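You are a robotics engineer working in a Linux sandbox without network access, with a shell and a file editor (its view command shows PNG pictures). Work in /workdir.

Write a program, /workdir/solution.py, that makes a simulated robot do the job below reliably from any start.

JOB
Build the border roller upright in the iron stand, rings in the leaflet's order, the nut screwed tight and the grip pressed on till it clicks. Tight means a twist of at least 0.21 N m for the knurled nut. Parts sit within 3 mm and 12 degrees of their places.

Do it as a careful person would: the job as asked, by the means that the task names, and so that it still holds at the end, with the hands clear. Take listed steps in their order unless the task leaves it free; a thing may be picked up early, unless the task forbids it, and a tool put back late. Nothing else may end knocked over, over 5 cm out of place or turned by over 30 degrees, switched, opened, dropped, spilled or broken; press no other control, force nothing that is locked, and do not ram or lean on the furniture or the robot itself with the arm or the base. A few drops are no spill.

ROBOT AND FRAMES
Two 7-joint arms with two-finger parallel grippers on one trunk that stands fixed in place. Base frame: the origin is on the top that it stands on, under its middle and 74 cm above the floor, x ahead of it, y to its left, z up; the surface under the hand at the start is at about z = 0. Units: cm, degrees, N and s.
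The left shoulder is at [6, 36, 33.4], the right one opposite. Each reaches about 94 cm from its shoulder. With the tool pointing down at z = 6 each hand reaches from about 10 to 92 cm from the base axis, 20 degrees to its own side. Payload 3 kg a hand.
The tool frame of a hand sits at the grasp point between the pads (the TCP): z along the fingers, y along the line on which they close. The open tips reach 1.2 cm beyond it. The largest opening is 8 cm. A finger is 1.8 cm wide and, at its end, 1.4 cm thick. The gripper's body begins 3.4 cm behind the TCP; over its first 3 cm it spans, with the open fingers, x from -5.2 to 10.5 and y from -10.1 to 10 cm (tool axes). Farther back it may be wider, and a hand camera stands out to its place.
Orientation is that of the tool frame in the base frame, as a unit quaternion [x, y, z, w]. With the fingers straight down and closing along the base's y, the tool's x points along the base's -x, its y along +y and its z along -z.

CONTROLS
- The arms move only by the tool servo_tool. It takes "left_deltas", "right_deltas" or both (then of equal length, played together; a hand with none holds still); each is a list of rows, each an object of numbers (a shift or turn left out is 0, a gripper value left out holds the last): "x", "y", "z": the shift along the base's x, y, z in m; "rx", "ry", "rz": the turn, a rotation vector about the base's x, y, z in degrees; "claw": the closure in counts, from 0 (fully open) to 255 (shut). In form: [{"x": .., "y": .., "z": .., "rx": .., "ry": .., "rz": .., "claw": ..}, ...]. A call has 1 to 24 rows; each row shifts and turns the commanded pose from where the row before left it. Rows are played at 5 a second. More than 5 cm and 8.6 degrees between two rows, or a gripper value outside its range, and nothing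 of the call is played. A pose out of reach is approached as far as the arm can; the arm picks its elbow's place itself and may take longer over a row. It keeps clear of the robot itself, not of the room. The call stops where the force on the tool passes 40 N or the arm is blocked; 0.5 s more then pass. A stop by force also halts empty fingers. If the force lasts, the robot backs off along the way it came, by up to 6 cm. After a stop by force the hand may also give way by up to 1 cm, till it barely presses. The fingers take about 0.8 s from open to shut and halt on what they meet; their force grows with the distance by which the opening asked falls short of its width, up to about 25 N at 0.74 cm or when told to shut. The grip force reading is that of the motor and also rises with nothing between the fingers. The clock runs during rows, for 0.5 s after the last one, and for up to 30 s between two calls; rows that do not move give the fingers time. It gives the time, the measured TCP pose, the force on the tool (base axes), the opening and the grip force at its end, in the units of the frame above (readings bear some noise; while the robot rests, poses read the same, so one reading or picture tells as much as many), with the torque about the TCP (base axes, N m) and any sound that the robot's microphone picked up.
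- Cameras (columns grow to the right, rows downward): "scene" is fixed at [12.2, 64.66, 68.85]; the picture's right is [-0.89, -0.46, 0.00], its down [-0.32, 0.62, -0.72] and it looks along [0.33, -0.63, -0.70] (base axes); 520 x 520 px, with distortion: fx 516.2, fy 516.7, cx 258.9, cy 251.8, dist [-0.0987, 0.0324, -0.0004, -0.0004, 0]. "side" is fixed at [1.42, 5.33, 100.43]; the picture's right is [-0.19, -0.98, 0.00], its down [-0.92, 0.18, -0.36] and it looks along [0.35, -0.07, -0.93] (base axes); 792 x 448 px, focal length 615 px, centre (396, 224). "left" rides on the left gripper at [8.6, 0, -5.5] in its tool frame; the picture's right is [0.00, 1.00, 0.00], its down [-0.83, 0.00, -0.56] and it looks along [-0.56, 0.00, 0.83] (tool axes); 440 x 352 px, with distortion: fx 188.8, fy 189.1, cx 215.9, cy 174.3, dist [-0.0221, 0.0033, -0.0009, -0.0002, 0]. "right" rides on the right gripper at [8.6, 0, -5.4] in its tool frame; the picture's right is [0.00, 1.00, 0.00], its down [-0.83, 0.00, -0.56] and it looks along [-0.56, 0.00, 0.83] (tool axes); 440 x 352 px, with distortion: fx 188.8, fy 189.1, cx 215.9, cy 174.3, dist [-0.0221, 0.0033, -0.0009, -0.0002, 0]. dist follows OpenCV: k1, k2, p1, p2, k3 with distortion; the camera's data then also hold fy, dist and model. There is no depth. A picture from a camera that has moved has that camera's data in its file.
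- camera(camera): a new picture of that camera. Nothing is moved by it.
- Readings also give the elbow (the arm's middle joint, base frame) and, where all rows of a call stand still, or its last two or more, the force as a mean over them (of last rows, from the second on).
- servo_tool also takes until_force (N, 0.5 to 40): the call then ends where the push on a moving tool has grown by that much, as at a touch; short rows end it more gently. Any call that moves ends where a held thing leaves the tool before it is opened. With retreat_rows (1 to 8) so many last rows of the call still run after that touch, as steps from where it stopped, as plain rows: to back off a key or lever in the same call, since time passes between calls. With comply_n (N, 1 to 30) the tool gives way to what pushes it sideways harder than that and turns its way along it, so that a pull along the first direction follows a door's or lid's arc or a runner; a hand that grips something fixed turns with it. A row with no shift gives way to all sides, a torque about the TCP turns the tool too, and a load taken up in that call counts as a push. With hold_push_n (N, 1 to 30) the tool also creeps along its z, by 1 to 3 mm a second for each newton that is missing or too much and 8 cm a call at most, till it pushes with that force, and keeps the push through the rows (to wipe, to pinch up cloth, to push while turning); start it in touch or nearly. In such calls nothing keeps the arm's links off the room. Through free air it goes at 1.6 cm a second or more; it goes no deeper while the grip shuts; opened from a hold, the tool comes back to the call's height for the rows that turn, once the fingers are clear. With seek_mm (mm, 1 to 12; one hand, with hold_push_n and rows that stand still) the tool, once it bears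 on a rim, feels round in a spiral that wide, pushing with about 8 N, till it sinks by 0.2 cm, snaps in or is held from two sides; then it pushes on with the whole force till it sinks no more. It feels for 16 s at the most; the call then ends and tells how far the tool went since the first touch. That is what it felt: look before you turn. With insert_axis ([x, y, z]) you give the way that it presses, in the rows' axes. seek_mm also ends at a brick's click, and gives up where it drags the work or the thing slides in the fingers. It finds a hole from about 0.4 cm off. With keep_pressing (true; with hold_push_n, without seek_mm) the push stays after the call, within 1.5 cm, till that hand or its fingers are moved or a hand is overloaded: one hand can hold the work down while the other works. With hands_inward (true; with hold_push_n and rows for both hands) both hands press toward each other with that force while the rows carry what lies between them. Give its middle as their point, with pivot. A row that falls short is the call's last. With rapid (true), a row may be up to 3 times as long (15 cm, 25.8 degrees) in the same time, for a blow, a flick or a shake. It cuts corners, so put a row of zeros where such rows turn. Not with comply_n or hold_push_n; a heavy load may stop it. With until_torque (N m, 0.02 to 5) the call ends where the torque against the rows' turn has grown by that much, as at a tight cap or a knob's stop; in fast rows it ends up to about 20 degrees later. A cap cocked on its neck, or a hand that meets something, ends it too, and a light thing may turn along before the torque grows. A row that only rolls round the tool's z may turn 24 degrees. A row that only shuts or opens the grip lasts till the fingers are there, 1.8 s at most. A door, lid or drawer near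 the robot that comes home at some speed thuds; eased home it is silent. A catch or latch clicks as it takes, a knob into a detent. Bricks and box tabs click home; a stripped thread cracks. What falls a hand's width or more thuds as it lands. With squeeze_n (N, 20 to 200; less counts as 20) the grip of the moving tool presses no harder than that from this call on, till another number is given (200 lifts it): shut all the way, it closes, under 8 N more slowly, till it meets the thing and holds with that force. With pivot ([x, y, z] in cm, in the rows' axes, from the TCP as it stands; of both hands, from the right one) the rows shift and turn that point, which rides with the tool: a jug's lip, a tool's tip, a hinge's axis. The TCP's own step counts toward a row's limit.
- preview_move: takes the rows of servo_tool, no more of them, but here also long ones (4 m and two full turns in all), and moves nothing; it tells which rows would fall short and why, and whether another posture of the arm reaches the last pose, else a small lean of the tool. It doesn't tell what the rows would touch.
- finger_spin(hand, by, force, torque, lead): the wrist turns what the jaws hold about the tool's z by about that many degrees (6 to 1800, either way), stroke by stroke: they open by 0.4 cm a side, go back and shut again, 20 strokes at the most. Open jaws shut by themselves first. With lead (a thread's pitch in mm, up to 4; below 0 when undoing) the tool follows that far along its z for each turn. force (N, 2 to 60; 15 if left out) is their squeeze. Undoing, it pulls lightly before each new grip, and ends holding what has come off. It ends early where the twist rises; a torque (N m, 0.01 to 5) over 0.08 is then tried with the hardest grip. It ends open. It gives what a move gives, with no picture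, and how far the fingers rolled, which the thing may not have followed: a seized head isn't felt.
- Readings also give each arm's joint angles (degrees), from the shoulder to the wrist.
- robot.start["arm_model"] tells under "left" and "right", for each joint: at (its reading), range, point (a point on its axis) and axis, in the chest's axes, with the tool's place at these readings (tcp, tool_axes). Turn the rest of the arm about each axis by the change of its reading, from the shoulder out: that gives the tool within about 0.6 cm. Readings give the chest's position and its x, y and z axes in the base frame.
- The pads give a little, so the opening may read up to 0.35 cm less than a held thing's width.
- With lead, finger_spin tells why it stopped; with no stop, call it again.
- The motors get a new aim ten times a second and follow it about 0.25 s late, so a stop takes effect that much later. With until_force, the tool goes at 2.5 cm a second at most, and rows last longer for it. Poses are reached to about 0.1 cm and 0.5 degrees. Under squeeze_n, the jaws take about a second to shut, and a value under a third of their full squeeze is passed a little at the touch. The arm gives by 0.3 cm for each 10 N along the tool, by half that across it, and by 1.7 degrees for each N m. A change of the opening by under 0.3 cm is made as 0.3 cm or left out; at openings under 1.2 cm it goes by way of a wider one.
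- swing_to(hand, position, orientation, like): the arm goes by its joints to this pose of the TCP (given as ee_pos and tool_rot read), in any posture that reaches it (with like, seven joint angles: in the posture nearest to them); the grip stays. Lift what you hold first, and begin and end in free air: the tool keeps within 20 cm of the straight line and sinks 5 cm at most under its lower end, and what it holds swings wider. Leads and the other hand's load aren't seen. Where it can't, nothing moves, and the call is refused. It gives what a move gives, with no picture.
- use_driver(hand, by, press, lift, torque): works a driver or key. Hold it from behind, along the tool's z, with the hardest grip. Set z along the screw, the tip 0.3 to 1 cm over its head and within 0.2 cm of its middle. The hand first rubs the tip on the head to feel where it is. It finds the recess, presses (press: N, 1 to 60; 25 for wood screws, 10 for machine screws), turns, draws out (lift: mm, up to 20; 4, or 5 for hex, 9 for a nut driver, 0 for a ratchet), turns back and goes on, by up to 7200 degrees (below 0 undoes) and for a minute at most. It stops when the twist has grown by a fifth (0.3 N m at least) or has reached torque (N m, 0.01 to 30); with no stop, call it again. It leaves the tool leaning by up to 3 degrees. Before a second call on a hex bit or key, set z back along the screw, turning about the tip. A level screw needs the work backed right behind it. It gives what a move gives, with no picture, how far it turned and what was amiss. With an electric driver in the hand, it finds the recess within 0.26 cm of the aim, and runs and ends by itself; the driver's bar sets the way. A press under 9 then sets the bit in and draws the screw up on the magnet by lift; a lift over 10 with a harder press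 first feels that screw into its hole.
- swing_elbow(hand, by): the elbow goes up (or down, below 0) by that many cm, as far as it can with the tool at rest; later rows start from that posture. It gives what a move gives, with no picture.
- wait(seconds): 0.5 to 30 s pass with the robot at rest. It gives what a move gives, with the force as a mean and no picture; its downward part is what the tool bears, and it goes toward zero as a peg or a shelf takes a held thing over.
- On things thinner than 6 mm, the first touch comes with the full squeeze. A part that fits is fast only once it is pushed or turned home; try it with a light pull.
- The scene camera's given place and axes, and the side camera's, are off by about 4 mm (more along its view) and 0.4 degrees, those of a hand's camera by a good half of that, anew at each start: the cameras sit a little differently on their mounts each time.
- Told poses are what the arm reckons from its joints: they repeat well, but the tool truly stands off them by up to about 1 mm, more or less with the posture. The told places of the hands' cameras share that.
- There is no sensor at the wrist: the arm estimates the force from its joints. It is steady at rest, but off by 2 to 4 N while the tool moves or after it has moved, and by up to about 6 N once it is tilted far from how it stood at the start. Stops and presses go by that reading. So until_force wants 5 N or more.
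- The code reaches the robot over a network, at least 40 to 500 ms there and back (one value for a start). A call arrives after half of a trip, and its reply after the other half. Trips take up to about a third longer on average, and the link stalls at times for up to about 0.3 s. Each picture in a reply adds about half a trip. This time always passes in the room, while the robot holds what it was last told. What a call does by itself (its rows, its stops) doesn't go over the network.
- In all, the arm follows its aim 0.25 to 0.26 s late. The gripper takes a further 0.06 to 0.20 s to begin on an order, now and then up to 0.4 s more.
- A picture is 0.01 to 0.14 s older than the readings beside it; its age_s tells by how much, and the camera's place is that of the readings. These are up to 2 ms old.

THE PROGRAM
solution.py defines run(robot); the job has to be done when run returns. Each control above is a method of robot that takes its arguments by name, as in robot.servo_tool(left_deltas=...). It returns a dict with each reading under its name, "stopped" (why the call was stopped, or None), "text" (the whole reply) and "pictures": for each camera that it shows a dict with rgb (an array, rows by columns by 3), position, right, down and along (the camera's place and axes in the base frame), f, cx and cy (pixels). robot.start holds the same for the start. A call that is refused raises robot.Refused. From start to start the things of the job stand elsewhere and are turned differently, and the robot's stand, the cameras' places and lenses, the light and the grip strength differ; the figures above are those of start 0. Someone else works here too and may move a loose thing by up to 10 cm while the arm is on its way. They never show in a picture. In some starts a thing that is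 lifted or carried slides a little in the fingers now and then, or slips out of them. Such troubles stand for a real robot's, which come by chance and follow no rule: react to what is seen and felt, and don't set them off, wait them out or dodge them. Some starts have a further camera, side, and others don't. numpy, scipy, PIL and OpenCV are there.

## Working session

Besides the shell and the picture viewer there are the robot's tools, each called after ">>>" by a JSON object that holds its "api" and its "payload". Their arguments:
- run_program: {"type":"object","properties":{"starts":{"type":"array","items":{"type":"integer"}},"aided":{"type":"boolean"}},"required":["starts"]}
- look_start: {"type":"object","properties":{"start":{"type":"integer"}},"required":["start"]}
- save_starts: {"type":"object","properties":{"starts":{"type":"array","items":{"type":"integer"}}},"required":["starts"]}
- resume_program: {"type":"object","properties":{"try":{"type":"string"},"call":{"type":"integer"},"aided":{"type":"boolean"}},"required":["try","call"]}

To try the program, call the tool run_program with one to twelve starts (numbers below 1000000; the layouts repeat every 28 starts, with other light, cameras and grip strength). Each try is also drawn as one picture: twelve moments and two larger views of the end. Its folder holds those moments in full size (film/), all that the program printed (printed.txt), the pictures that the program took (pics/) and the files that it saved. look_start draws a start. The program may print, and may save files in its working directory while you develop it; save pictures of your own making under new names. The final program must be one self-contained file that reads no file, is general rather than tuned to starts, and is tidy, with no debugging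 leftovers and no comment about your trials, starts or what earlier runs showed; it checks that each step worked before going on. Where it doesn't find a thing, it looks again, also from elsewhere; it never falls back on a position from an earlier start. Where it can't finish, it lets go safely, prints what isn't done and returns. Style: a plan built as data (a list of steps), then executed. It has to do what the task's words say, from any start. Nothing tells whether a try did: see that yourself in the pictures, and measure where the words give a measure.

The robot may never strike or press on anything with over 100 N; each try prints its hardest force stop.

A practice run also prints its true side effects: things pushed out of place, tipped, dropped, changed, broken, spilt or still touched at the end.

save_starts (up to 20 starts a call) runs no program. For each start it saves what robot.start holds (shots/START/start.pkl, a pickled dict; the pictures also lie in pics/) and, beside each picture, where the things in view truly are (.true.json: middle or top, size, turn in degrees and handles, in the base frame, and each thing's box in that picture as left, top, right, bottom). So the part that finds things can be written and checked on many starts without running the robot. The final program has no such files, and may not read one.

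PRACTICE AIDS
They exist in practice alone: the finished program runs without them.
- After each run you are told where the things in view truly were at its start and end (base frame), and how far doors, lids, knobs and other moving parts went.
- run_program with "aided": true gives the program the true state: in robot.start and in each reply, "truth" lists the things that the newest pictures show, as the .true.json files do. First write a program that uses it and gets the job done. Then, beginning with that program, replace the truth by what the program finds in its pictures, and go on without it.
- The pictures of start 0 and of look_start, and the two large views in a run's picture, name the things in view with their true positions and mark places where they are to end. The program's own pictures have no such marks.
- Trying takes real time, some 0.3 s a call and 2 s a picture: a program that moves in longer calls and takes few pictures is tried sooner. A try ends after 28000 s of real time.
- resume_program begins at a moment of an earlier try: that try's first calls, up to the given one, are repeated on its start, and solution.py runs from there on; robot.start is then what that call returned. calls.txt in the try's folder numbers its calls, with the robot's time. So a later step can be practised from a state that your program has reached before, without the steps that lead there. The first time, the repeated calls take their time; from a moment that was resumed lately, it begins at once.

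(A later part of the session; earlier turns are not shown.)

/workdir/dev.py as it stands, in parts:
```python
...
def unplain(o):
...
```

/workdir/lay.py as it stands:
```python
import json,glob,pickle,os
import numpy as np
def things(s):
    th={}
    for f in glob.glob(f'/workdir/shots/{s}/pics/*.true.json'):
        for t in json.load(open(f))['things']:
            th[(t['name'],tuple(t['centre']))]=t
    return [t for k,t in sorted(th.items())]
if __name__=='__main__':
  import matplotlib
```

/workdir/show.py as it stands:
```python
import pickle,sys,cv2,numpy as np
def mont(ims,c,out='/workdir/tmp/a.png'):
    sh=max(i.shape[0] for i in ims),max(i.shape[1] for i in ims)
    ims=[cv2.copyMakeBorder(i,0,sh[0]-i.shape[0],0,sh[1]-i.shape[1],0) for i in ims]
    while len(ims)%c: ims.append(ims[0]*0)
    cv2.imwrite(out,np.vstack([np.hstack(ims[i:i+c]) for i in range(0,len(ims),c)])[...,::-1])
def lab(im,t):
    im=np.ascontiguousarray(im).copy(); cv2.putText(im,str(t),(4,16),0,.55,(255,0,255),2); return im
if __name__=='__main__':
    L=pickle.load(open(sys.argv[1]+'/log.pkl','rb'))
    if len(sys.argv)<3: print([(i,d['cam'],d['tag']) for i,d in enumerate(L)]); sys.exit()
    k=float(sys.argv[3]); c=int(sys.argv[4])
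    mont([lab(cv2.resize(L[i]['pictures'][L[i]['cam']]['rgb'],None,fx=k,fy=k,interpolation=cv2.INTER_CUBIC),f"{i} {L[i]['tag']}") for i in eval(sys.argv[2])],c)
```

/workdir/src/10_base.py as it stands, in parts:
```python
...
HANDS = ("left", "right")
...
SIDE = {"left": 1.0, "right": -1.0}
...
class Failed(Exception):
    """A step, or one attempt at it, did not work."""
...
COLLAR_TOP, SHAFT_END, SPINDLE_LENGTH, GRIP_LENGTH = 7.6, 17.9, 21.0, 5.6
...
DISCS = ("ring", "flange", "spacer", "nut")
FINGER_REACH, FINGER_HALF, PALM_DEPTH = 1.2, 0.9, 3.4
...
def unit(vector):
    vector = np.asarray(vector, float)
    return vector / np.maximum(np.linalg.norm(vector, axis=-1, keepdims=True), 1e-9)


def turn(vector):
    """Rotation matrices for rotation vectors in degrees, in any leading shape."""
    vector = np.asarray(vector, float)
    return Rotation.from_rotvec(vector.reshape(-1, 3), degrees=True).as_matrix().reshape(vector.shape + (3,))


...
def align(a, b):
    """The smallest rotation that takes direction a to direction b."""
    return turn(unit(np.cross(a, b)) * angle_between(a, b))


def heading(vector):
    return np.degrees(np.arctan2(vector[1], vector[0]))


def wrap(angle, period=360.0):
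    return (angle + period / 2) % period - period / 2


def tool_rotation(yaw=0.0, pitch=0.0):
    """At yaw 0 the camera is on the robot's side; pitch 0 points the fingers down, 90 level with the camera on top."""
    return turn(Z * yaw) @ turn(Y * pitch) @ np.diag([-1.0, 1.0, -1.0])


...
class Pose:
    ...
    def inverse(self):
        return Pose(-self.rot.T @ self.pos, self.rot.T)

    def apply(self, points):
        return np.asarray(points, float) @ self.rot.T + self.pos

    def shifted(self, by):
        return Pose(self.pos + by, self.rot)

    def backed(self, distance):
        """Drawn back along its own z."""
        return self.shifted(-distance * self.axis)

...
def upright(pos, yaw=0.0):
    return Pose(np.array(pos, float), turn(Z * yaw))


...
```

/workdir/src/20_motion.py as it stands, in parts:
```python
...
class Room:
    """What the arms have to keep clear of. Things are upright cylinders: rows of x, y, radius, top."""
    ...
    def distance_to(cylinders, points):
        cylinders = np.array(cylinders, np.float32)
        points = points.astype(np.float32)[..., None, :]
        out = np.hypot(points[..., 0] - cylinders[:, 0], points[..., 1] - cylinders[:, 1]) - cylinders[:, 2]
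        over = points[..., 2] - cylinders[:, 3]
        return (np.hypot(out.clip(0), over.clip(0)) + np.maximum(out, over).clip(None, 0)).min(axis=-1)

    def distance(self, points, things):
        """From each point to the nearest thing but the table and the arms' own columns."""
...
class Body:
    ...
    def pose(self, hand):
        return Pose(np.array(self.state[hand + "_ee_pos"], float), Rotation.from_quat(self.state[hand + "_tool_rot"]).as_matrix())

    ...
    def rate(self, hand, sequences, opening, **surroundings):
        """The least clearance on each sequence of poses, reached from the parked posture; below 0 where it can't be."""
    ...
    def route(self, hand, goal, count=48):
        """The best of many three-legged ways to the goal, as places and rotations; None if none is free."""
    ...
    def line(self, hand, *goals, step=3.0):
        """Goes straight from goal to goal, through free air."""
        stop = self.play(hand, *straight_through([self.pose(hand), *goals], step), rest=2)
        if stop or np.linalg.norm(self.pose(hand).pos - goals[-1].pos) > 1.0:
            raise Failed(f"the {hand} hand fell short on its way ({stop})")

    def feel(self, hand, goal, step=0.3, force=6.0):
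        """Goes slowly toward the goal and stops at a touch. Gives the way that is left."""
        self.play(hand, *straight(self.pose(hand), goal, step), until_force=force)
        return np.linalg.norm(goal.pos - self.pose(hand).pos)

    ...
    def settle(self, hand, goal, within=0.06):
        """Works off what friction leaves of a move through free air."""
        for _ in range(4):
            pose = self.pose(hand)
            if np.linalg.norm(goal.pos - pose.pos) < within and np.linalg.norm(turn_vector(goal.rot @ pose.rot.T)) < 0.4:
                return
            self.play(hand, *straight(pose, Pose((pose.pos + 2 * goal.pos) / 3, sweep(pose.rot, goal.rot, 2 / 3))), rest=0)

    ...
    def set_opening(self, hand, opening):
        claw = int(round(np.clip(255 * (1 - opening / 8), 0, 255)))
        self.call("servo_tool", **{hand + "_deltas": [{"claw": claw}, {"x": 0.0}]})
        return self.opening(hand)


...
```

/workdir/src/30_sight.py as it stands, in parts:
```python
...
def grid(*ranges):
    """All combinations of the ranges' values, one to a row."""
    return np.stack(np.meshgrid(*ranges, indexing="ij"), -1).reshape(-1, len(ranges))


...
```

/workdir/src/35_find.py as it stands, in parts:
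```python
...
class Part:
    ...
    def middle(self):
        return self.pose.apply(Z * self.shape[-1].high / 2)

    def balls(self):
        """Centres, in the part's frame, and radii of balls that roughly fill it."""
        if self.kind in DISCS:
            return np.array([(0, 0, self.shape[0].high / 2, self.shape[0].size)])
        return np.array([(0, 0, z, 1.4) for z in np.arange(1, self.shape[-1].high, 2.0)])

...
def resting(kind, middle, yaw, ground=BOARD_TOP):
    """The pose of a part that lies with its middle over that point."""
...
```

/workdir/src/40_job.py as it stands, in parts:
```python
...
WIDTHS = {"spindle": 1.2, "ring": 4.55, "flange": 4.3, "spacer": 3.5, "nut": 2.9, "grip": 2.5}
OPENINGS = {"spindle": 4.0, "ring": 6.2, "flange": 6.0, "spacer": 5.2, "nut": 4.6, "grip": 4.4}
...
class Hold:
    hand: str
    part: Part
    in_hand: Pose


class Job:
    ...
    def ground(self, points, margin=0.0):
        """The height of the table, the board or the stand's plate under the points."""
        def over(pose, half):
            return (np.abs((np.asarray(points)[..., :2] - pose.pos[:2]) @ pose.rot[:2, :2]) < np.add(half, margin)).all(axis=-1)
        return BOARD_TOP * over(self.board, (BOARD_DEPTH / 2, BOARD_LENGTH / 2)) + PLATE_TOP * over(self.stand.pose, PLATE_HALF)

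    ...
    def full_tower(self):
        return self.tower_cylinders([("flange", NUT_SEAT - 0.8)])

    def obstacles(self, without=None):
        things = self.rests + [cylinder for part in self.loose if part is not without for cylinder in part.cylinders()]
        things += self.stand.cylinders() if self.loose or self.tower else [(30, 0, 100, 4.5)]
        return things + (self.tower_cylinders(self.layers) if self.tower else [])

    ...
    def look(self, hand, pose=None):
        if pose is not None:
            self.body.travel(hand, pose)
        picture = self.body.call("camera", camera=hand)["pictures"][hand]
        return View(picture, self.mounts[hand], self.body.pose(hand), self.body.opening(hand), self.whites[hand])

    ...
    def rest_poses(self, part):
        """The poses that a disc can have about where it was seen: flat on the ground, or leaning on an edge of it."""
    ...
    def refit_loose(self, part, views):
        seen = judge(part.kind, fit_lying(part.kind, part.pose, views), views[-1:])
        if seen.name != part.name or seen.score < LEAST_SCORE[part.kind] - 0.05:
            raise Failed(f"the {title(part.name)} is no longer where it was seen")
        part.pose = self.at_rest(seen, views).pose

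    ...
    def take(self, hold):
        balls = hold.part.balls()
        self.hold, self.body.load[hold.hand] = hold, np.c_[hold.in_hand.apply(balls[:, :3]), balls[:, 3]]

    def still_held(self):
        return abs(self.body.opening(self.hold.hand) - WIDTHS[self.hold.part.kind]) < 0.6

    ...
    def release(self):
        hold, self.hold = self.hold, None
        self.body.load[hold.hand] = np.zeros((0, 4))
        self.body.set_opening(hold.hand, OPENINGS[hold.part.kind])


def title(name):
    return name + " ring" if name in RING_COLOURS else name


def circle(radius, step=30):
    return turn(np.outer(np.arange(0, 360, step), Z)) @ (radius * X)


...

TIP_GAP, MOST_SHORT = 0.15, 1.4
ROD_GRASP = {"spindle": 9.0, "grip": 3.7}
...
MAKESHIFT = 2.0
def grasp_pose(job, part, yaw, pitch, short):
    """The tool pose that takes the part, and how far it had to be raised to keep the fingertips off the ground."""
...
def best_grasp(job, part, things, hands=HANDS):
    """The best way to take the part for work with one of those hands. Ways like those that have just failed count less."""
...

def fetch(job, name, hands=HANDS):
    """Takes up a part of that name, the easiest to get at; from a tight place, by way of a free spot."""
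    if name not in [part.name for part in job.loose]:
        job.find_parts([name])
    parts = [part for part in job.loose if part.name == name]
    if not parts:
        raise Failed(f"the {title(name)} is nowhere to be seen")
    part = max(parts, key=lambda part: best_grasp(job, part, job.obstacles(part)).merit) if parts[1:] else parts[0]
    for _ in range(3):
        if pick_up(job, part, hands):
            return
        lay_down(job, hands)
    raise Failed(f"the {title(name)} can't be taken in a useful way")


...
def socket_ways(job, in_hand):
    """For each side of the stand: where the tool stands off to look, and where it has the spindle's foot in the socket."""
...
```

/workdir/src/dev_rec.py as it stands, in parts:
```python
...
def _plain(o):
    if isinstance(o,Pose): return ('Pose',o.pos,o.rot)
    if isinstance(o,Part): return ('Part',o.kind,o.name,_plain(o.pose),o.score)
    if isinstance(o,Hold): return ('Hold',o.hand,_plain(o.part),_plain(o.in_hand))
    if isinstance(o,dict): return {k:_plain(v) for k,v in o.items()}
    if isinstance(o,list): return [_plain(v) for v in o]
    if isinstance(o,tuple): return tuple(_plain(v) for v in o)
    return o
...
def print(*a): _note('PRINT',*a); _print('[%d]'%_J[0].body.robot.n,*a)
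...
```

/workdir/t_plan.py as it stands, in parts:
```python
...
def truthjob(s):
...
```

```bash
cd /workdir && cat > t_mc.py <<'E'
from t_plan import *
rng=np.random.default_rng(int(sys.argv[1])); bad=[]; n=0; mk=0
for it in range(int(sys.argv[2])):
    s=rng.integers(28); j=truthjob(s); b=j.body; sp=[p for p in j.loose if p.kind=='spindle'][0]; j.loose.remove(sp)
    p=j.loose[rng.integers(len(j.loose))]; o=p.middle
    for _ in range(50):
        m=o+turn(Z*rng.uniform(0,360))@X*rng.uniform(5,10); r=p.balls()[0,3] if p.kind!='grip' else 3
        q=np.array([[m[0],m[1],1.]])
        if min(Room.distance_to(b.room.columns+b.room.frame+j.obstacles(p),q)[0]-r-.5, b.room.distance(q,[])[0]-r)>0 and m[0]>2: break
    else: continue
    if p.kind in DISCS:
        p.pose=upright([m[0],m[1],0]); p.pose=j.rest_poses(p)[0]
    else: p.pose=resting('grip',m,heading(p.pose.axis),float(j.ground(m)))
    j.loose=[u for u in j.loose if u is p or rng.random()<.5]
    g=best_grasp(j,p,j.obstacles(p)+j.full_tower()); n+=1; mk+=g.makeshift
    ok=g.room>-.5 and b.route(g.hand,grasp_pose(j,p,*g.way)[0].backed(9),240) is not None
    if not ok or g.room<0.2: print(s,p.name,o[:2],'->',m[:2],'room %.1f'%g.room,g.hand,g.way,'OK' if ok else 'BAD','| stand %.1f column %.1f post %.1f leaflet %.1f'%(np.linalg.norm((m-j.stand.pose.pos)[:2]),np.hypot(m[0]-6,abs(m[1])-36),np.hypot(*m[:2]),b.room.leaflet.pos[0]-7.4-m[0]),flush=True)
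    bad.append(not ok)
print(n,'makeshift',mk,'bad',sum(bad))
E
(python3 t_mc.py 1 150 > tmp/mc1.txt &  python3 t_mc.py 2 150 > tmp/mc2.txt; wait); cat tmp/mc1.txt tmp/mc2.txt
```

```text
23 grip [ 37.5 -33.7] -> [ 35.78 -42.71] room -3.7 right (0, 0, 0) BAD | stand 49.9 column 30.5 post 55.7 leaflet 13.8
22 grip [ 35.9 -49. ] -> [ 40.   -57.75] room -2.5 right (180, 40, 0) BAD | stand 46.6 column 40.4 post 70.3 leaflet 14.9
14 grip [ 22.1 -35.5] -> [ 15.19 -42.72] room -8.0 left (0, 0, 0) BAD | stand 48.7 column 11.4 post 45.3 leaflet 34.5
6 grip [ 38.4 -28.9] -> [ 40.33 -21.6 ] room -0.3 right (0, 30, 0) OK | stand 19.9 column 37.2 post 45.7 leaflet 14.5
150 makeshift 9 bad 3
10 grip [ 47.6 -47.5] -> [ 44.32 -53.36] room -1.1 right (180, 0, 0) BAD | stand 42.5 column 42.1 post 69.4 leaflet 10.4
2 spacer [ 17.2 -28.9] -> [ 12.18 -27.93] room -4.6 right (60, 52, 1.2) BAD | stand 26.4 column 10.2 post 30.5 leaflet 37.4
10 grip [ 47.6 -47.5] -> [ 44.41 -55.17] room -2.0 right (0, 30, 0) BAD | stand 44.3 column 42.9 post 70.8 leaflet 10.3
17 spacer [16.4 23.1] -> [14.84 29.31] room -2.3 left (-15, 52, 1.2) BAD | stand 37.0 column 11.1 post 32.9 leaflet 35.4
150 makeshift 11 bad 4
```

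```bash
cd /workdir && grep -n "WIDTHS\|OPENINGS\|ROD_GRASP\|GRASPS\|Hold(\|\.way\b" src/*.py t_plan.py t_mc.py dev.py | cut -c1-190
```

```text
src/40_job.py:6:WIDTHS = {"spindle": 1.2, "ring": 4.55, "flange": 4.3, "spacer": 3.5, "nut": 2.9, "grip": 2.5}
src/40_job.py:7:OPENINGS = {"spindle": 4.0, "ring": 6.2, "flange": 6.0, "spacer": 5.2, "nut": 4.6, "grip": 4.4}
src/40_job.py:210:        return abs(self.body.opening(self.hold.hand) - WIDTHS[self.hold.part.kind]) < 0.6
src/40_job.py:222:        self.body.set_opening(hold.hand, OPENINGS[hold.part.kind])
src/40_job.py:236:ROD_GRASP = {"spindle": 9.0, "grip": 3.7}
src/40_job.py:242:GRASPS = {"spindle": {(180, 0, 0): 0.0, (180, -12, 0): 0.5, (180, 25, 0): 2.0, (0, 0, 0): 2.0, (0, 25, 0): 2.0},
src/40_job.py:257:        pose = Pose(part.pose.apply(ROD_GRASP[part.kind] * Z) + TIP_GAP * Z, tool_rotation(heading(part.pose.axis) + yaw, pitch))
src/40_job.py:258:    across = np.outer([-1, 1], [WIDTHS[part.kind] / 2, OPENINGS[part.kind] / 2 + 1.4]).ravel()
src/40_job.py:275:    ways, options = GRASPS[part.kind], []
src/40_job.py:278:        rooms = job.body.rate(hand, [[pose.backed(9), pose.backed(4), pose] for pose in poses], OPENINGS[part.kind], things=things)
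src/40_job.py:301:        return grasp_pose(job, part, *grasp.way)[0]
src/40_job.py:304:    body.set_opening(hand, OPENINGS[part.kind])
src/40_job.py:310:    if body.feel(hand, aim(), 0.4, 7.0) > 0.2 and grasp.way[2] and not body.state["stopped"]:
src/40_job.py:314:    if left[2] < -0.3 or np.linalg.norm(left[:2]) > (max(MOST_SHORT - grasp.way[2], 0.35) if grasp.way[2] else 0.35):
src/40_job.py:319:    job.take(Hold(hand, part, in_hand.shifted(-Y * in_hand.apply(Z * ROD_GRASP.get(part.kind, 0.5))[1])))
src/40_job.py:352:        origins = spots if part.kind in DISCS else spots + 1.3 * Z - rot[:, 2] * ROD_GRASP[part.kind]
src/40_job.py:367:    rooms = body.rate(hand, [[tool.backed(6), tool.shifted(5 * Z), tool] for tool in tools], OPENINGS[part.kind])
src/40_job.py:473:    nominal = Pose(-ROD_GRASP["spindle"] * X, turn(90 * Y))
src/40_job.py:474:    able = [hand for hand in HANDS if body.rate(hand, socket_ways(job, nominal), OPENINGS["spindle"], **around).max() > 0.3]
src/40_job.py:616:    reach_down_axis(job, max(height + FINGER_REACH + TIP_GAP, SPINDLE_LENGTH - PALM_DEPTH + 0.3), OPENINGS[kind])
src/40_job.py:619:    job.take(Hold(hand, Part(kind, name, pose), body.pose(hand).inverse() @ pose))
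src/40_job.py:637:    reach_down_axis(job, job.layers[-1][1] + height, OPENINGS["nut"])
src/40_job.py:638:    if abs(body.set_opening(hand, 0.0) - WIDTHS["nut"]) < 0.4:
src/40_job.py:645:    body.set_opening(hand, OPENINGS["nut"])
src/dev_rec.py:62:_wrap(globals(),'best_grasp',lambda r,j,p,*a:_note('  grasp',p.name,p.middle,'merit %.1f room %.1f'%(r.merit,r.room),r.hand,r.way,'MAKESHIFT'*r.makeshift))
t_plan.py:28:            n=best_grasp(j,p,j.obstacles(p)); f=lambda g:'%.1f room %.1f %s %s'%(g.merit,g.room,g.hand,g.way); print('    ',p.name,p.middle,'later',f(g),'| now '+f(n) if n!=g el
t_mc.py:16:    ok=g.room>-.5 and b.route(g.hand,grasp_pose(j,p,*g.way)[0].backed(9),240) is not None
t_mc.py:17:    if not ok or g.room<0.2: print(s,p.name,o[:2],'->',m[:2],'room %.1f'%g.room,g.hand,g.way,'OK' if ok else 'BAD','| stand %.1f column %.1f post %.1f leaflet %.1f'%(np.linalg.nor
dev.py:59:        if o[0]=='Hold': return Hold(o[1],unplain(o[2]),unplain(o[3]))
```

```bash
cd /workdir && python3 - <<'E'
s=open('src/40_job.py').read()
def rep(a,b):
    global s
    assert s.count(a)==1,(s.count(a),a)
    s=s.replace(a,b)
rep('''OPENINGS = {"spindle": 4.0, "ring": 6.2, "flange": 6.0, "spacer": 5.2, "nut": 4.6, "grip": 4.4}
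''','')
rep('''    in_hand: Pose
''','''    in_hand: Pose
    width: float
''')
rep("- WIDTHS[self.hold.part.kind]) < 0.6","- self.hold.width) < 0.6")
rep("OPENINGS[hold.part.kind])","opening_for(hold.width))")
rep('''def circle(''','''def opening_for(width):
    return max(width + 1.7, 4.0)


def circle(''')
a=s.index('TIP_GAP, MOST_SHORT'); b=s.index('def fetch(')
s=s[:a]+'''TIP_GAP, MOST_SHORT, MAKESHIFT = 0.15, 1.4, 2.0
ROD_GRASP = {"spindle": 9.0, "grip": 3.7}


@dataclass(frozen=True)
class Way:
    """A way to take a part: the fingers close at that point along its axis, or short of it, where it has that width.

    Ways that cost MAKESHIFT or more only serve to bring the part out of a tight place."""
    yaw: float
    pitch: float
    cost: float
    width: float
    along: float = 0.5
    short: float = 0.0


def ways_to_take(kind):
    """Lists of ways, one for each width."""
    if kind in DISCS:
        leans = ((0, 0, 0.0), (18, 0, 0.5), (-18, 0, 0.6), (35, 0, 0.9),
                 (-30, 0.3, 2.0), (48, 0.4, 2.0), (-31, 0.8, 2.6), (51, 0.8, 2.4), (-32, 1.2, 3.6), (52, 1.2, 3.2))
        return [[Way(yaw, pitch, cost, WIDTHS[kind], short=short) for yaw in range(-180, 180, 15) for pitch, short, cost in leans]]
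    useful = {"spindle": {(180, 0): 0.0, (180, -12): 0.5}, "grip": {(0, 15): 0.0, (0, 0): 0.4, (0, 30): 0.5}}[kind]
    costs = {(yaw, pitch): MAKESHIFT for yaw in (0, 180) for pitch in (-25, 0, 22, 45)} | useful
    across = [Way(yaw, pitch, cost, WIDTHS[kind], ROD_GRASP[kind]) for (yaw, pitch), cost in costs.items()]
    end_to_end = [Way(yaw, pitch, MAKESHIFT + 0.5, GRIP_LENGTH, GRIP_LENGTH / 2) for yaw in (-90, 90) for pitch in (-25, 0, 22, 45)]
    return [across, end_to_end] if kind == "grip" else [across]


def grasp_pose(job, part, way):
    """The tool pose that takes the part, and how far it had to be raised to keep the fingertips off the ground."""
    if part.kind in DISCS:
        reach = FINGER_REACH * np.cos(np.radians(way.pitch)) + FINGER_HALF * abs(np.sin(np.radians(way.pitch)))
        up = part.pose.axis if abs(way.pitch) < 20 else Z
        pose = Pose(part.pose.pos + (reach + TIP_GAP) * up, align(Z, up) @ tool_rotation(way.yaw, way.pitch))
        pose = pose.shifted(-way.short * unit(pose.axis * [1, 1, 0]))
    else:
        pose = Pose(part.pose.apply(way.along * Z) + TIP_GAP * Z, tool_rotation(heading(part.pose.axis) + way.yaw, way.pitch))
    across = np.outer([-1, 1], [way.width / 2, opening_for(way.width) / 2 + 1.4]).ravel()
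    tips = pose.apply(grid([-FINGER_HALF, FINGER_HALF], across, [FINGER_REACH]))
    lift = max(0.0, (job.ground(tips, 0.2) + TIP_GAP - tips[:, 2]).max())
    return pose.shifted(lift * Z), lift


@dataclass(frozen=True)
class Grasp:
    merit: float
    room: float
    makeshift: bool
    hand: str
    way: Way


def rated_grasps(job, part, things, hand, ways, extra_cost):
    """The ways with that hand, each with its merit. Those like one that has just failed count less."""
    poses, lifts = zip(*(grasp_pose(job, part, way) for way in ways))
    rooms = job.body.rate(hand, [[pose.backed(9), pose] for pose in poses], opening_for(ways[0].width), things=things)
    far = np.linalg.norm(part.middle - job.body.arms[hand].shoulder)
    for way, pose, lift, room in zip(ways, poses, lifts, rooms):
        awkward = abs(wrap(heading(pose.rot[:, 1]) - 90 + 30 * SIDE[hand])) / 300 + far / 80
        unsure = 8 * (lift + abs(part.pose.axis @ pose.rot[:, 1])) if part.kind in DISCS else 0
        failures = sum(used == hand and np.linalg.norm(tried.pos - pose.pos) < 0.5 and np.linalg.norm(tried.rot - pose.rot) < 0.6
                       for used, tried in job.failed_grasps)
        merit = min(room, 2.5) + 2 * min(room - 1, 0) - way.cost - extra_cost - awkward - unsure - 2 * failures
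        yield Grasp(merit, room, way.cost + extra_cost >= MAKESHIFT, hand, way)


def best_grasp(job, part, things, hands=HANDS):
    """The best way to take the part for work with one of those hands."""
    options = []
    for hand in sorted(HANDS, key=lambda hand: (hand not in hands, -SIDE[hand] * part.middle[1])):
        for ways in ways_to_take(part.kind):
            options += rated_grasps(job, part, things, hand, ways, MAKESHIFT * (hand not in hands))
        if max(option.merit for option in options) > 1.5:
            break
    return max(options, key=lambda option: option.merit)


def reach_round(job, hand, goal, short):
    """Feels the open fingers to the goal and tells whether they are round the part.

    Where the servo stops a leaning hand short of the robot's own body, the fingers come down where they are."""
    body = job.body
    if body.feel(hand, goal, 0.4, 7.0) > 0.2 and short and not body.state["stopped"]:
        here = body.pose(hand)
        body.feel(hand, here.shifted(Z * (goal.pos[2] - here.pos[2])), 0.3, 7.0)
    left = goal.pos - body.pose(hand).pos
    return left[2] > -0.3 and np.linalg.norm(left[:2]) < max(MOST_SHORT - short if short else 0, 0.35)


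def pick_up(job, part, hands=HANDS):
    """Takes the part and lifts it. Tells whether it is held well enough to work with."""
    body, grasp = job.body, best_grasp(job, part, job.obstacles(part), hands)
    if grasp.room < -0.5:
        raise Failed(f"there is no room to take the {title(part.name)}")
    job.hand, hand, way = grasp.hand, grasp.hand, grasp.way

    def aim():
        return grasp_pose(job, part, way)[0]

    job.failed_grasps.append((hand, aim()))
    body.set_opening(hand, opening_for(way.width))
    views = [job.look(hand, aim().backed(9))]
    job.refit_loose(part, views)
    body.line(hand, aim().backed(4))
    job.refit_loose(part, views + [job.look(hand)])
    body.settle(hand, aim().backed(4), 0.1)
    if not reach_round(job, hand, aim(), way.short):
        body.line(hand, aim().backed(6))
        raise Failed(f"something is in the way of the fingers at the {title(part.name)}")
    in_hand = body.pose(hand).inverse() @ part.pose
    body.set_opening(hand, 0.0)
    job.take(Hold(hand, part, in_hand.shifted(-Y * in_hand.apply(Z * way.along)[1]), way.width))
    if not job.still_held():
        job.release()
        body.line(hand, aim().backed(6))
        raise Failed(f"the fingers missed the {title(part.name)}")
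    job.loose.remove(part)
    job.failed_grasps.pop()
    body.line(hand, body.pose(hand).backed(6).shifted(1.5 * Z), step=1.5)
    return not grasp.makeshift


'''+s[b:]
rep("for tool in tools], OPENINGS[part.kind])","for tool in tools], opening_for(job.hold.width))")
rep('''socket_ways(job, nominal), OPENINGS["spindle"], **around)''','''socket_ways(job, nominal), 4.0, **around)''')
rep("PALM_DEPTH + 0.3), OPENINGS[kind])","PALM_DEPTH + 0.3), opening_for(WIDTHS[kind]))")
rep("body.pose(hand).inverse() @ pose))","body.pose(hand).inverse() @ pose, WIDTHS[kind]))")
rep('''+ height, OPENINGS["nut"])''','''+ height, opening_for(WIDTHS["nut"]))''')
rep('''set_opening(hand, OPENINGS["nut"])''','''set_opening(hand, opening_for(WIDTHS["nut"]))''')
open('src/40_job.py','w').write(s)
s=open('src/dev_rec.py').read()
rep("_plain(o.in_hand))","_plain(o.in_hand),o.width)")
rep("r.hand,r.way,","r.hand,(r.way.yaw,r.way.pitch,r.way.short),")
open('src/dev_rec.py','w').write(s)
s=open('dev.py').read()
rep("unplain(o[2]),unplain(o[3]))\n","unplain(o[2]),unplain(o[3]),o[4] if len(o)>4 else WIDTHS[o[2][1]])\n")
open('dev.py','w').write(s)
s=open('t_plan.py').read()
rep("g.hand,g.way)","g.hand,(g.way.yaw,g.way.pitch,g.way.short))")
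open('t_plan.py','w').write(s)
s=open('t_mc.py').read()
rep("*g.way)","g.way)"); rep("g.hand,g.way,","g.hand,(g.way.yaw,g.way.pitch,g.way.short),")
rep("p=j.loose[rng.integers(len(j.loose))];","p=j.loose[rng.integers(len(j.loose))] if len(sys.argv)<4 else [p for p in j.loose if p.kind==sys.argv[3]][0];")
open('t_mc.py','w').write(s)
E
(python3 t_mc.py 1 150 grip > tmp/mc1.txt &  python3 t_plan.py "range(28)" | grep -v socket > tmp/mc2.txt; wait); cat tmp/mc1.txt tmp/mc2.txt
```

```text
14 grip [ 22.1 -35.5] -> [ 17.16 -32.06] room -8.0 left (0, 15, 0.0) BAD | stand 38.1 column 11.8 post 36.4 leaflet 32.5
18 grip [ 36.5 -41.2] -> [ 36.96 -49.17] room -2.6 right (180, 22, 0.0) BAD | stand 46.6 column 33.6 post 61.5 leaflet 18.2
14 grip [ 22.1 -35.5] -> [ 25.98 -43.49] room -2.3 right (180, 45, 0.0) BAD | stand 46.9 column 21.3 post 50.7 leaflet 23.7
16 grip [ 56.8 -26.2] -> [ 64.35 -25.94] room 0.4 right (-90, 0, 0.0) BAD | stand 41.2 column 59.2 post 69.4 leaflet -9.8
16 grip [ 56.8 -26.2] -> [ 66.06 -25.1 ] room -1.4 right (-90, 0, 0.0) BAD | stand 41.8 column 61.0 post 70.7 leaflet -11.5
14 grip [ 22.1 -35.5] -> [ 17.69 -38.85] room -8.0 left (0, 0, 0.0) BAD | stand 44.2 column 12.0 post 42.7 leaflet 32.0
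25 grip [ 35.2 -49.5] -> [ 34.58 -58.65] room -0.6 right (-90, 45, 0.0) BAD | stand 46.7 column 36.5 post 68.1 leaflet 20.3
8 grip [ 33.9 -46. ] -> [ 32.46 -54.31] room 0.1 right (180, 0, 0.0) OK | stand 41.0 column 32.2 post 63.3 leaflet 22.2
0 grip [ 35.1 -40.6] -> [ 33.67 -47.54] room -1.5 right (90, 45, 0.0) BAD | stand 45.7 column 30.0 post 58.3 leaflet 20.9
14 grip [ 22.1 -35.5] -> [ 18.28 -30.34] room -5.7 right (180, 45, 0.0) BAD | stand 36.0 column 13.5 post 35.4 leaflet 31.4
14 grip [ 22.1 -35.5] -> [ 22.28 -41.15] room 0.0 right (180, 45, 0.0) OK | stand 45.2 column 17.1 post 46.8 leaflet 27.4
150 makeshift 45 bad 9
     blue [46.9 -6.4  1.2] later -1.6 room 0.7 right (30, 35, 0) | now 1.7 room 3.4 right (15, 0, 0)
     purple [ 20.1 -44.4   1.2] later -1.0 room 1.5 right (30, 48, 0.4) 
     spacer [ 8.1 24.2  0.4] later -2.9 room 1.0 left (-60, 52, 1.2) 
     spacer [ 17.2 -28.9   1. ] later -1.6 room 1.0 right (30, 48, 0.4) | now -1.0 room 1.5 right (30, 48, 0.4)
     nut [50.6 -7.5  1.1] later -2.6 room 0.3 right (0, 18, 0) | now 1.2 room 2.1 right (0, 0, 0)
     grip [ 36.2 -41.9   1.9] later -0.7 room 2.7 right (90, 22, 0.0) 
     grip [ 38.4 -28.9   1.9] later -0.8 room 4.4 right (-90, 22, 0.0) 
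     spacer [20.6 30.2  0.7] later -1.4 room 1.2 left (0, 48, 0.4) 
     spacer [21.  30.8  0.8] later -1.3 room 1.3 left (0, 48, 0.4) 
     spacer [46.6  0.6  1. ] later -1.1 room 0.9 left (-30, 35, 0) | now 1.7 room 2.7 left (-30, 0, 0)
     spacer [ 23.5 -41.    1. ] later -1.8 room 1.6 left (-135, -30, 0.3) 
     grip [ 32.6 -25.5   1.9] later -0.6 room 2.6 right (90, 22, 0.0) 
     blue [49.4  7.5  1.2] later -1.4 room 0.7 left (0, 18, 0) | now 1.6 room 2.5 left (0, 0, 0)
     spacer [13.6 25.6  0.4] later -1.8 room 1.1 left (-30, 51, 0.8) 
     grip [ 53.4 -31.    1.5] later -0.3 room 1.1 right (0, 0, 0.0) 
     grip [ 22.1 -35.5   1.9] later -0.9 room 1.6 right (180, 45, 0.0) 
     spacer [49.8  1.6  1. ] later -1.4 room 0.7 left (0, 18, 0) | now 1.6 room 2.5 left (0, 0, 0)
     spacer [ 21.7 -31.8   0.9] later -0.7 room 1.9 left (0, 35, 0) 
     grip [ 33.5 -38.7   1.9] later -0.0 room 3.0 right (180, 22, 0.0) 
     spacer [50.2  0.9  1. ] later -1.1 room 0.8 left (0, 18, 0) | now 1.6 room 2.5 left (-15, 0, 0)
     spacer [46.4 -1.5  1. ] later -0.6 room 1.1 right (30, 35, 0) | now 1.3 room 2.2 right (15, 0, 0)
     nut [49.9 -3.3  1.1] later -0.4 room 1.0 right (0, 18, 0) | now 1.6 room 2.5 right (15, 0, 0)
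     grip [ 28.9 -38.7   1.9] later -0.7 room 1.8 right (180, 45, 0.0) 
     spacer [ 48.1 -12.7   1. ] later -2.2 room 0.4 right (-15, 18, 0) | now 1.8 room 3.4 right (30, 0, 0)
     purple [ 20.6 -44.9   1.2] later -1.0 room 1.5 right (30, 48, 0.4) 
     red [8.9 6.  0.6] later -1.2 room 1.4 right (30, 48, 0.4) 
     flange [ 22.4 -35.5   1. ] later -0.8 room 1.4 left (45, 35, 0) 
     spacer [16.9 25.7  1. ] later -1.1 room 1.5 left (0, 48, 0.4) 
     grip [ 35.2 -49.5   1.9] later -0.7 room 4.4 right (-90, 22, 0.0) 
     spacer [ 20.7 -32.5   0.7] later -1.4 room 1.2 right (0, 48, 0.4) 
     grip [ 55.2 -21.    1.3] later -1.8 room 0.7 right (0, 30, 0.0) 
     spacer [12.3 26.   0.4] later -2.9 room 1.0 left (-60, 52, 1.2) 
```

```bash
cd /workdir && for s in 87 89 111; do echo == $s; sed -n '/STEP set the nut/,$p' runs/026_start$s/notes.txt | grep -v -e 'judge' -e 'fit_' -e 'parts ' -e ' stand ' -e 'grasp' | cut -c1-210; done
```

```text
== 87
STEP set the nut on the stud call 414 clock 690 cpu 63 real 702
  loose nut [26.63 16.17  1.1 ] tilt 0 err [ 0.03 -0.13 -0.  ] yaw 89.0 tilt 0
  loose nut [26.6  16.15  1.1 ] tilt 0 err [-0.   -0.15 -0.  ] yaw 89.0 tilt 0
  held [-0.12 -0.05  1.45] [-0.01  0.   -1.  ] tilt 0.5 yaw 10 err [ 0.03 -0.04 -0.01] yaw 99.0 tilt 0
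  tower [37.27 -6.32  1.6 ] err [-0.13 -0.02  0.  ] yaw -90.0 tilt 0
  held [-0.12 -0.05  1.45] [-0.01  0.   -1.  ] tilt 0.3 yaw 9 err [ 0.09 -0.06 -0.02] yaw 98.0 tilt 1
   [434] thread/put_on_stud/feel/play []   [] stopped in row 15 (right hand): touch's li [0.8, 0.1, 1.4]
  lowered to 19.10 of 18.55 [0.8, 0.1, 1.4]
  seat nut 0.67 score 0.61 err [-0.13 -0.02 -0.03] yaw 99.0 tilt 0
STEP screw the nut tight call 439 clock 731 cpu 65 real 744
  tower [37.33 -6.35  1.6 ] err [-0.07 -0.05  0.  ] yaw -90.0 tilt 0
   [457] tighten_nut/spin [] 42.0 2 [-91.0, -90.0, 80.0] the twist at the wrist rose to the torque asked for [-0.4, 0.9, -1.0]
   [460] tighten_nut/spin [] 8.0 2 [-91.0, -92.0, 50.0] the twist at the wrist rose to the torque asked for [-0.1, -0.1, -0.1]
  seat nut -0.04 score 0.70 err [-0.07 -0.05 -0.04] yaw 50.0 tilt 0
STEP set the grip on the stud call 465 clock 990 cpu 66 real 1273
  loose grip [ 51.6  -34.45   1.9 ] tilt 90 err [ 0.1  -0.05  0.  ] yaw -25.0 tilt 90
  loose grip [ 51.59 -34.48   1.9 ] tilt 90 err [ 0.09 -0.08  0.  ] yaw -25.0 tilt 90
  held [ 3.37 -0.01  1.17] [-0.96 -0.   -0.26] tilt 0.5 yaw 109 err [ 0.03 -0.05 -0.07] yaw -68.0 tilt 0
  held [ 3.35 -0.01  1.18] [-0.96  0.   -0.27] tilt 0.5 yaw 109 err [ 0.03 -0.04 -0.06] yaw -68.0 tilt 0
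  held [3.38 0.   1.17] [-0.96  0.   -0.26] tilt 0.4 yaw 109 err [ 0.02 -0.06 -0.08] yaw -68.0 tilt 0
  tower [37.54 -6.52  1.6 ] err [ 0.14 -0.22  0.  ] yaw -92.0 tilt 0
  held [3.38 0.   1.17] [-0.96  0.   -0.26] tilt 0.2 yaw 109 err [ 0.04  0.01 -0.04] yaw -68.0 tilt 0
   [487] mount_grip/put_on_stud/feel/play []   [] stopped in row 5 (right hand): touch's lin [-0.2, 3.8, -0.1]
  held [3.38 0.   1.17] [-0.96  0.   -0.26] tilt 0.4 yaw 109 err [ 0.03 -0.08 -0.06] yaw -68.0 tilt 0
   [494] mount_grip/put_on_stud/feel/play []   [] stopped in row 13 (right hand): touch's li [0.1, 3.0, 1.1]
  lowered to 19.59 of 19.20 [0.1, 3.0, 1.1]
   [496] mount_grip/press_till_click/press_down ['heard: snap']   []  [0.0, 2.8, 9.6]
  seat grip 0.26 score 0.56 err [ 0.14 -0.22  0.16] yaw -68.0 tilt 0
STEP press the grip on till it clicks call 501 clock 1040 cpu 68 real 1323
STEP take the hands clear call 501 clock 1040 cpu 68 real 1323
PRINT The border roller is built.
== 89
STEP set the nut on the stud call 366 clock 680 cpu 57 real 672
  loose nut [ 43.35 -18.32   1.1 ] tilt 0 err [-0.05 -0.02 -0.  ] yaw 45.0 tilt 0
  loose nut [ 43.3  -18.32   1.1 ] tilt 0 err [-0.1  -0.02  0.  ] yaw 45.0 tilt 0
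  held [-0.05 -0.    1.43] [-0.01  0.   -1.  ] tilt 0.6 yaw -0 err [-0.09  0.04 -0.06] yaw 45.0 tilt 1
  tower [36.78 -2.07  1.6 ] err [-0.22 -0.07  0.  ] yaw -90.0 tilt 0
  held [-0.05 -0.    1.43] [-0.01  0.   -1.  ] tilt 0.3 yaw -0 err [-0.02 -0.   -0.01] yaw 45.0 tilt 0
   [382] thread/put_on_stud/feel/play []   [] stopped in row 15 (right hand): touch's li [1.5, 0.6, 0.6]
  lowered to 19.10 of 18.55 [1.5, 0.6, 0.6]
  seat nut 0.73 score 0.70 err [-0.22 -0.07  0.03] yaw 45.0 tilt 0
STEP screw the nut tight call 387 clock 713 cpu 59 real 713
  tower [36.83 -2.05  1.6 ] err [-0.17 -0.05  0.  ] yaw -90.0 tilt 0
   [403] tighten_nut/spin [] 40.0 2 [-90.0, -90.0, 29.0] the twist at the wrist rose to the torque asked for [0.3, 0.1, -2.3]
   [407] tighten_nut/spin [] 9.0 2 [-90.0, -90.0, 8.0] the twist at the wrist rose to the torque asked for [-0.2, 1.7, -0.5]
  seat nut -0.11 score 0.74 err [-0.17 -0.05 -0.11] yaw 8.0 tilt 0
STEP set the grip on the stud call 412 clock 976 cpu 59 real 1263
  loose grip [ 36.24 -41.87   1.9 ] tilt 90 err [0.04 0.03 0.  ] yaw 154.0 tilt 90
  loose grip [ 36.32 -41.86   1.9 ] tilt 90 err [0.12 0.04 0.  ] yaw 154.0 tilt 90
   [423] mount_grip/fetch/pick_up/feel/play []   [] stopped in row 12 (left hand): touch's lin [0.6, 1.3, 0.5]
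  held [-4.22 -0.08 -0.63] [0.96 0.   0.26] tilt 85.5 yaw -27 err [-0.6   0.36 -0.43] yaw 64.0 tilt 90
  loose grip [ 34.86 -39.66   1.9 ] tilt 90 err [-0.44  0.24  0.  ] yaw -116.0 tilt 90
  loose grip [ 35.16 -39.83   1.9 ] tilt 90 err [-0.14  0.07  0.  ] yaw -116.0 tilt 90
   [445] mount_grip/put_on_stud/travel/line/play ['heard: thud']   [] stopped in row 18 (right hand): the held thing left the tool; the commanded pose is now the measured one [-1.8, -0.4, 0.2]
PRINT Trying to set the grip on the stud: the right hand fell short on its way (stopped in row 18 (right hand): the held thing left the tool; the commanded pose is now the measured one).
  loose grip [ 36.65 -23.22   1.9 ] tilt 90 err [-0.15 -0.02  0.  ] yaw 117.0 tilt 90
  loose grip [ 36.66 -23.22   1.9 ] tilt 90 err [-0.14 -0.02  0.  ] yaw 117.0 tilt 90
  held [3.5  0.05 1.14] [-0.96 -0.01 -0.27] tilt 1.0 yaw 100 err [-0.05 -0.03 -0.1 ] yaw -164.0 tilt 0
  held [3.49 0.08 1.13] [-0.96 -0.   -0.27] tilt 0.9 yaw 100 err [-0.08 -0.05 -0.08] yaw -164.0 tilt 0
  tower [36.9  -2.17  1.6 ] err [-0.1  -0.17  0.  ] yaw -90.0 tilt 0
  held [3.49 0.08 1.13] [-0.96 -0.   -0.27] tilt 0.6 yaw 100 err [-0.04 -0.02 -0.04] yaw -163.0 tilt 0
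   [481] mount_grip/put_on_stud/feel/play []   [] stopped in row 13 (right hand): touch's li [-4.2, -1.4, 2.7]
  lowered to 19.60 of 19.20 [-4.2, -1.4, 2.7]
   [484] mount_grip/press_till_click/press_down ['heard: snap']   []  [-4.6, -0.5, 16.2]
  seat grip 0.14 score 0.49 err [-0.1  -0.17  0.04] yaw -164.0 tilt 0
STEP press the grip on till it clicks call 489 clock 1129 cpu 65 real 1381
STEP take the hands clear call 489 clock 1129 cpu 65 real 1381
PRINT The border roller is built.
== 111
STEP set the nut on the stud call 448 clock 748 cpu 74 real 770
  loose nut [ 46.66 -10.2    1.1 ] tilt 0 err [0.06 0.1  0.  ] yaw 75.0 tilt 0
  loose nut [ 46.61 -10.22   1.1 ] tilt 0 err [0.01 0.08 0.  ] yaw 75.0 tilt 0
  held [0.   0.09 1.6 ] [-0.01  0.   -1.  ] tilt 0.1 yaw -4 err [0.02 0.08 0.06] yaw 71.0 tilt 0
  tower [46.14  3.59  1.6 ] err [-0.16  0.09  0.  ] yaw -14.0 tilt 0
  held [0.   0.09 1.6 ] [-0.01  0.   -1.  ] tilt 0.0 yaw -4 err [-0.06  0.08  0.11] yaw 71.0 tilt 0
   [466] thread/put_on_stud/feel/play []   [] stopped in row 15 (right hand): touch's li [0.8, 0.8, -0.2]
  lowered to 19.17 of 18.55 [0.8, 0.8, -0.2]
  seat nut 0.74 score 0.65 err [-0.16  0.09  0.04] yaw 71.0 tilt 0
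STEP screw the nut tight call 471 clock 784 cpu 75 real 807
  tower [46.21  3.57  1.6 ] err [-0.09  0.07  0.  ] yaw -14.0 tilt 0
   [489] tighten_nut/spin [] 39.0 2 [76.0, -15.0, 50.0] the twist at the wrist rose to the torque asked for [-1.5, 0.0, -0.7]
   [493] tighten_nut/spin [] 44.0 2 [76.0, -15.0, 29.0] the twist at the wrist rose to the torque asked for [0.8, -0.5, 0.9]
  seat nut -0.08 score 0.74 err [-0.09  0.07 -0.08] yaw 29.0 tilt 0
STEP set the grip on the stud call 498 clock 1043 cpu 75 real 1309
  loose grip [ 55.2 -20.9   1.3] tilt 90 err [-0.   0.1  0. ] yaw 17.0 tilt 90
  loose grip [ 55.2  -20.89   1.3 ] tilt 90 err [0.   0.11 0.  ] yaw 17.0 tilt 90
  held [-3.54  0.01 -1.73] [0.76 0.01 0.65] tilt 90.2 yaw -64 err [ 0.08 -0.03  0.06] yaw 17.0 tilt 90
   [510] mount_grip/fetch/lay_down/feel/play []   [] stopped in row 19 (right hand): touch's li [0.5, 0.3, 1.0]
  loose grip [ 43.77 -26.08   1.9 ] tilt 90 err [-0.03  0.12  0.  ] yaw 18.0 tilt 90
  loose grip [ 43.76 -26.08   1.9 ] tilt 90 err [-0.04  0.12  0.  ] yaw 18.0 tilt 90
  held [3.64 0.02 1.3 ] [-0.96 -0.01 -0.26] tilt 1.0 yaw 96 err [-0.02  0.07 -0.1 ] yaw -5.0 tilt 0
  held [3.61 0.01 1.32] [-0.97 -0.01 -0.26] tilt 0.9 yaw 96 err [-0.01  0.1  -0.07] yaw -5.0 tilt 0
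  held [3.62 0.03 1.31] [-0.96 -0.01 -0.26] tilt 1.1 yaw 96 err [-0.02  0.08 -0.08] yaw -5.0 tilt 0
  tower [46.29  3.39  1.6 ] err [-0.01 -0.11  0.  ] yaw -15.0 tilt 0
  held [3.62 0.03 1.31] [-0.96 -0.01 -0.26] tilt 0.0 yaw 96 err [ 0.04  0.1  -0.05] yaw -5.0 tilt 1
   [534] mount_grip/put_on_stud/feel/play []   [] stopped in row 13 (right hand): touch's li [-3.0, 1.9, 0.5]
  lowered to 19.57 of 19.20 [-3.0, 1.9, 0.5]
   [535] mount_grip/press_till_click/press_down ['heard: snap']   []  [-4.6, 2.0, 6.0]
  seat grip 0.21 score 0.54 err [-0.01 -0.11  0.11] yaw -5.0 tilt 0
STEP press the grip on till it clicks call 540 clock 1114 cpu 79 real 1366
STEP take the hands clear call 540 clock 1114 cpu 79 real 1366
PRINT The border roller is built.
```

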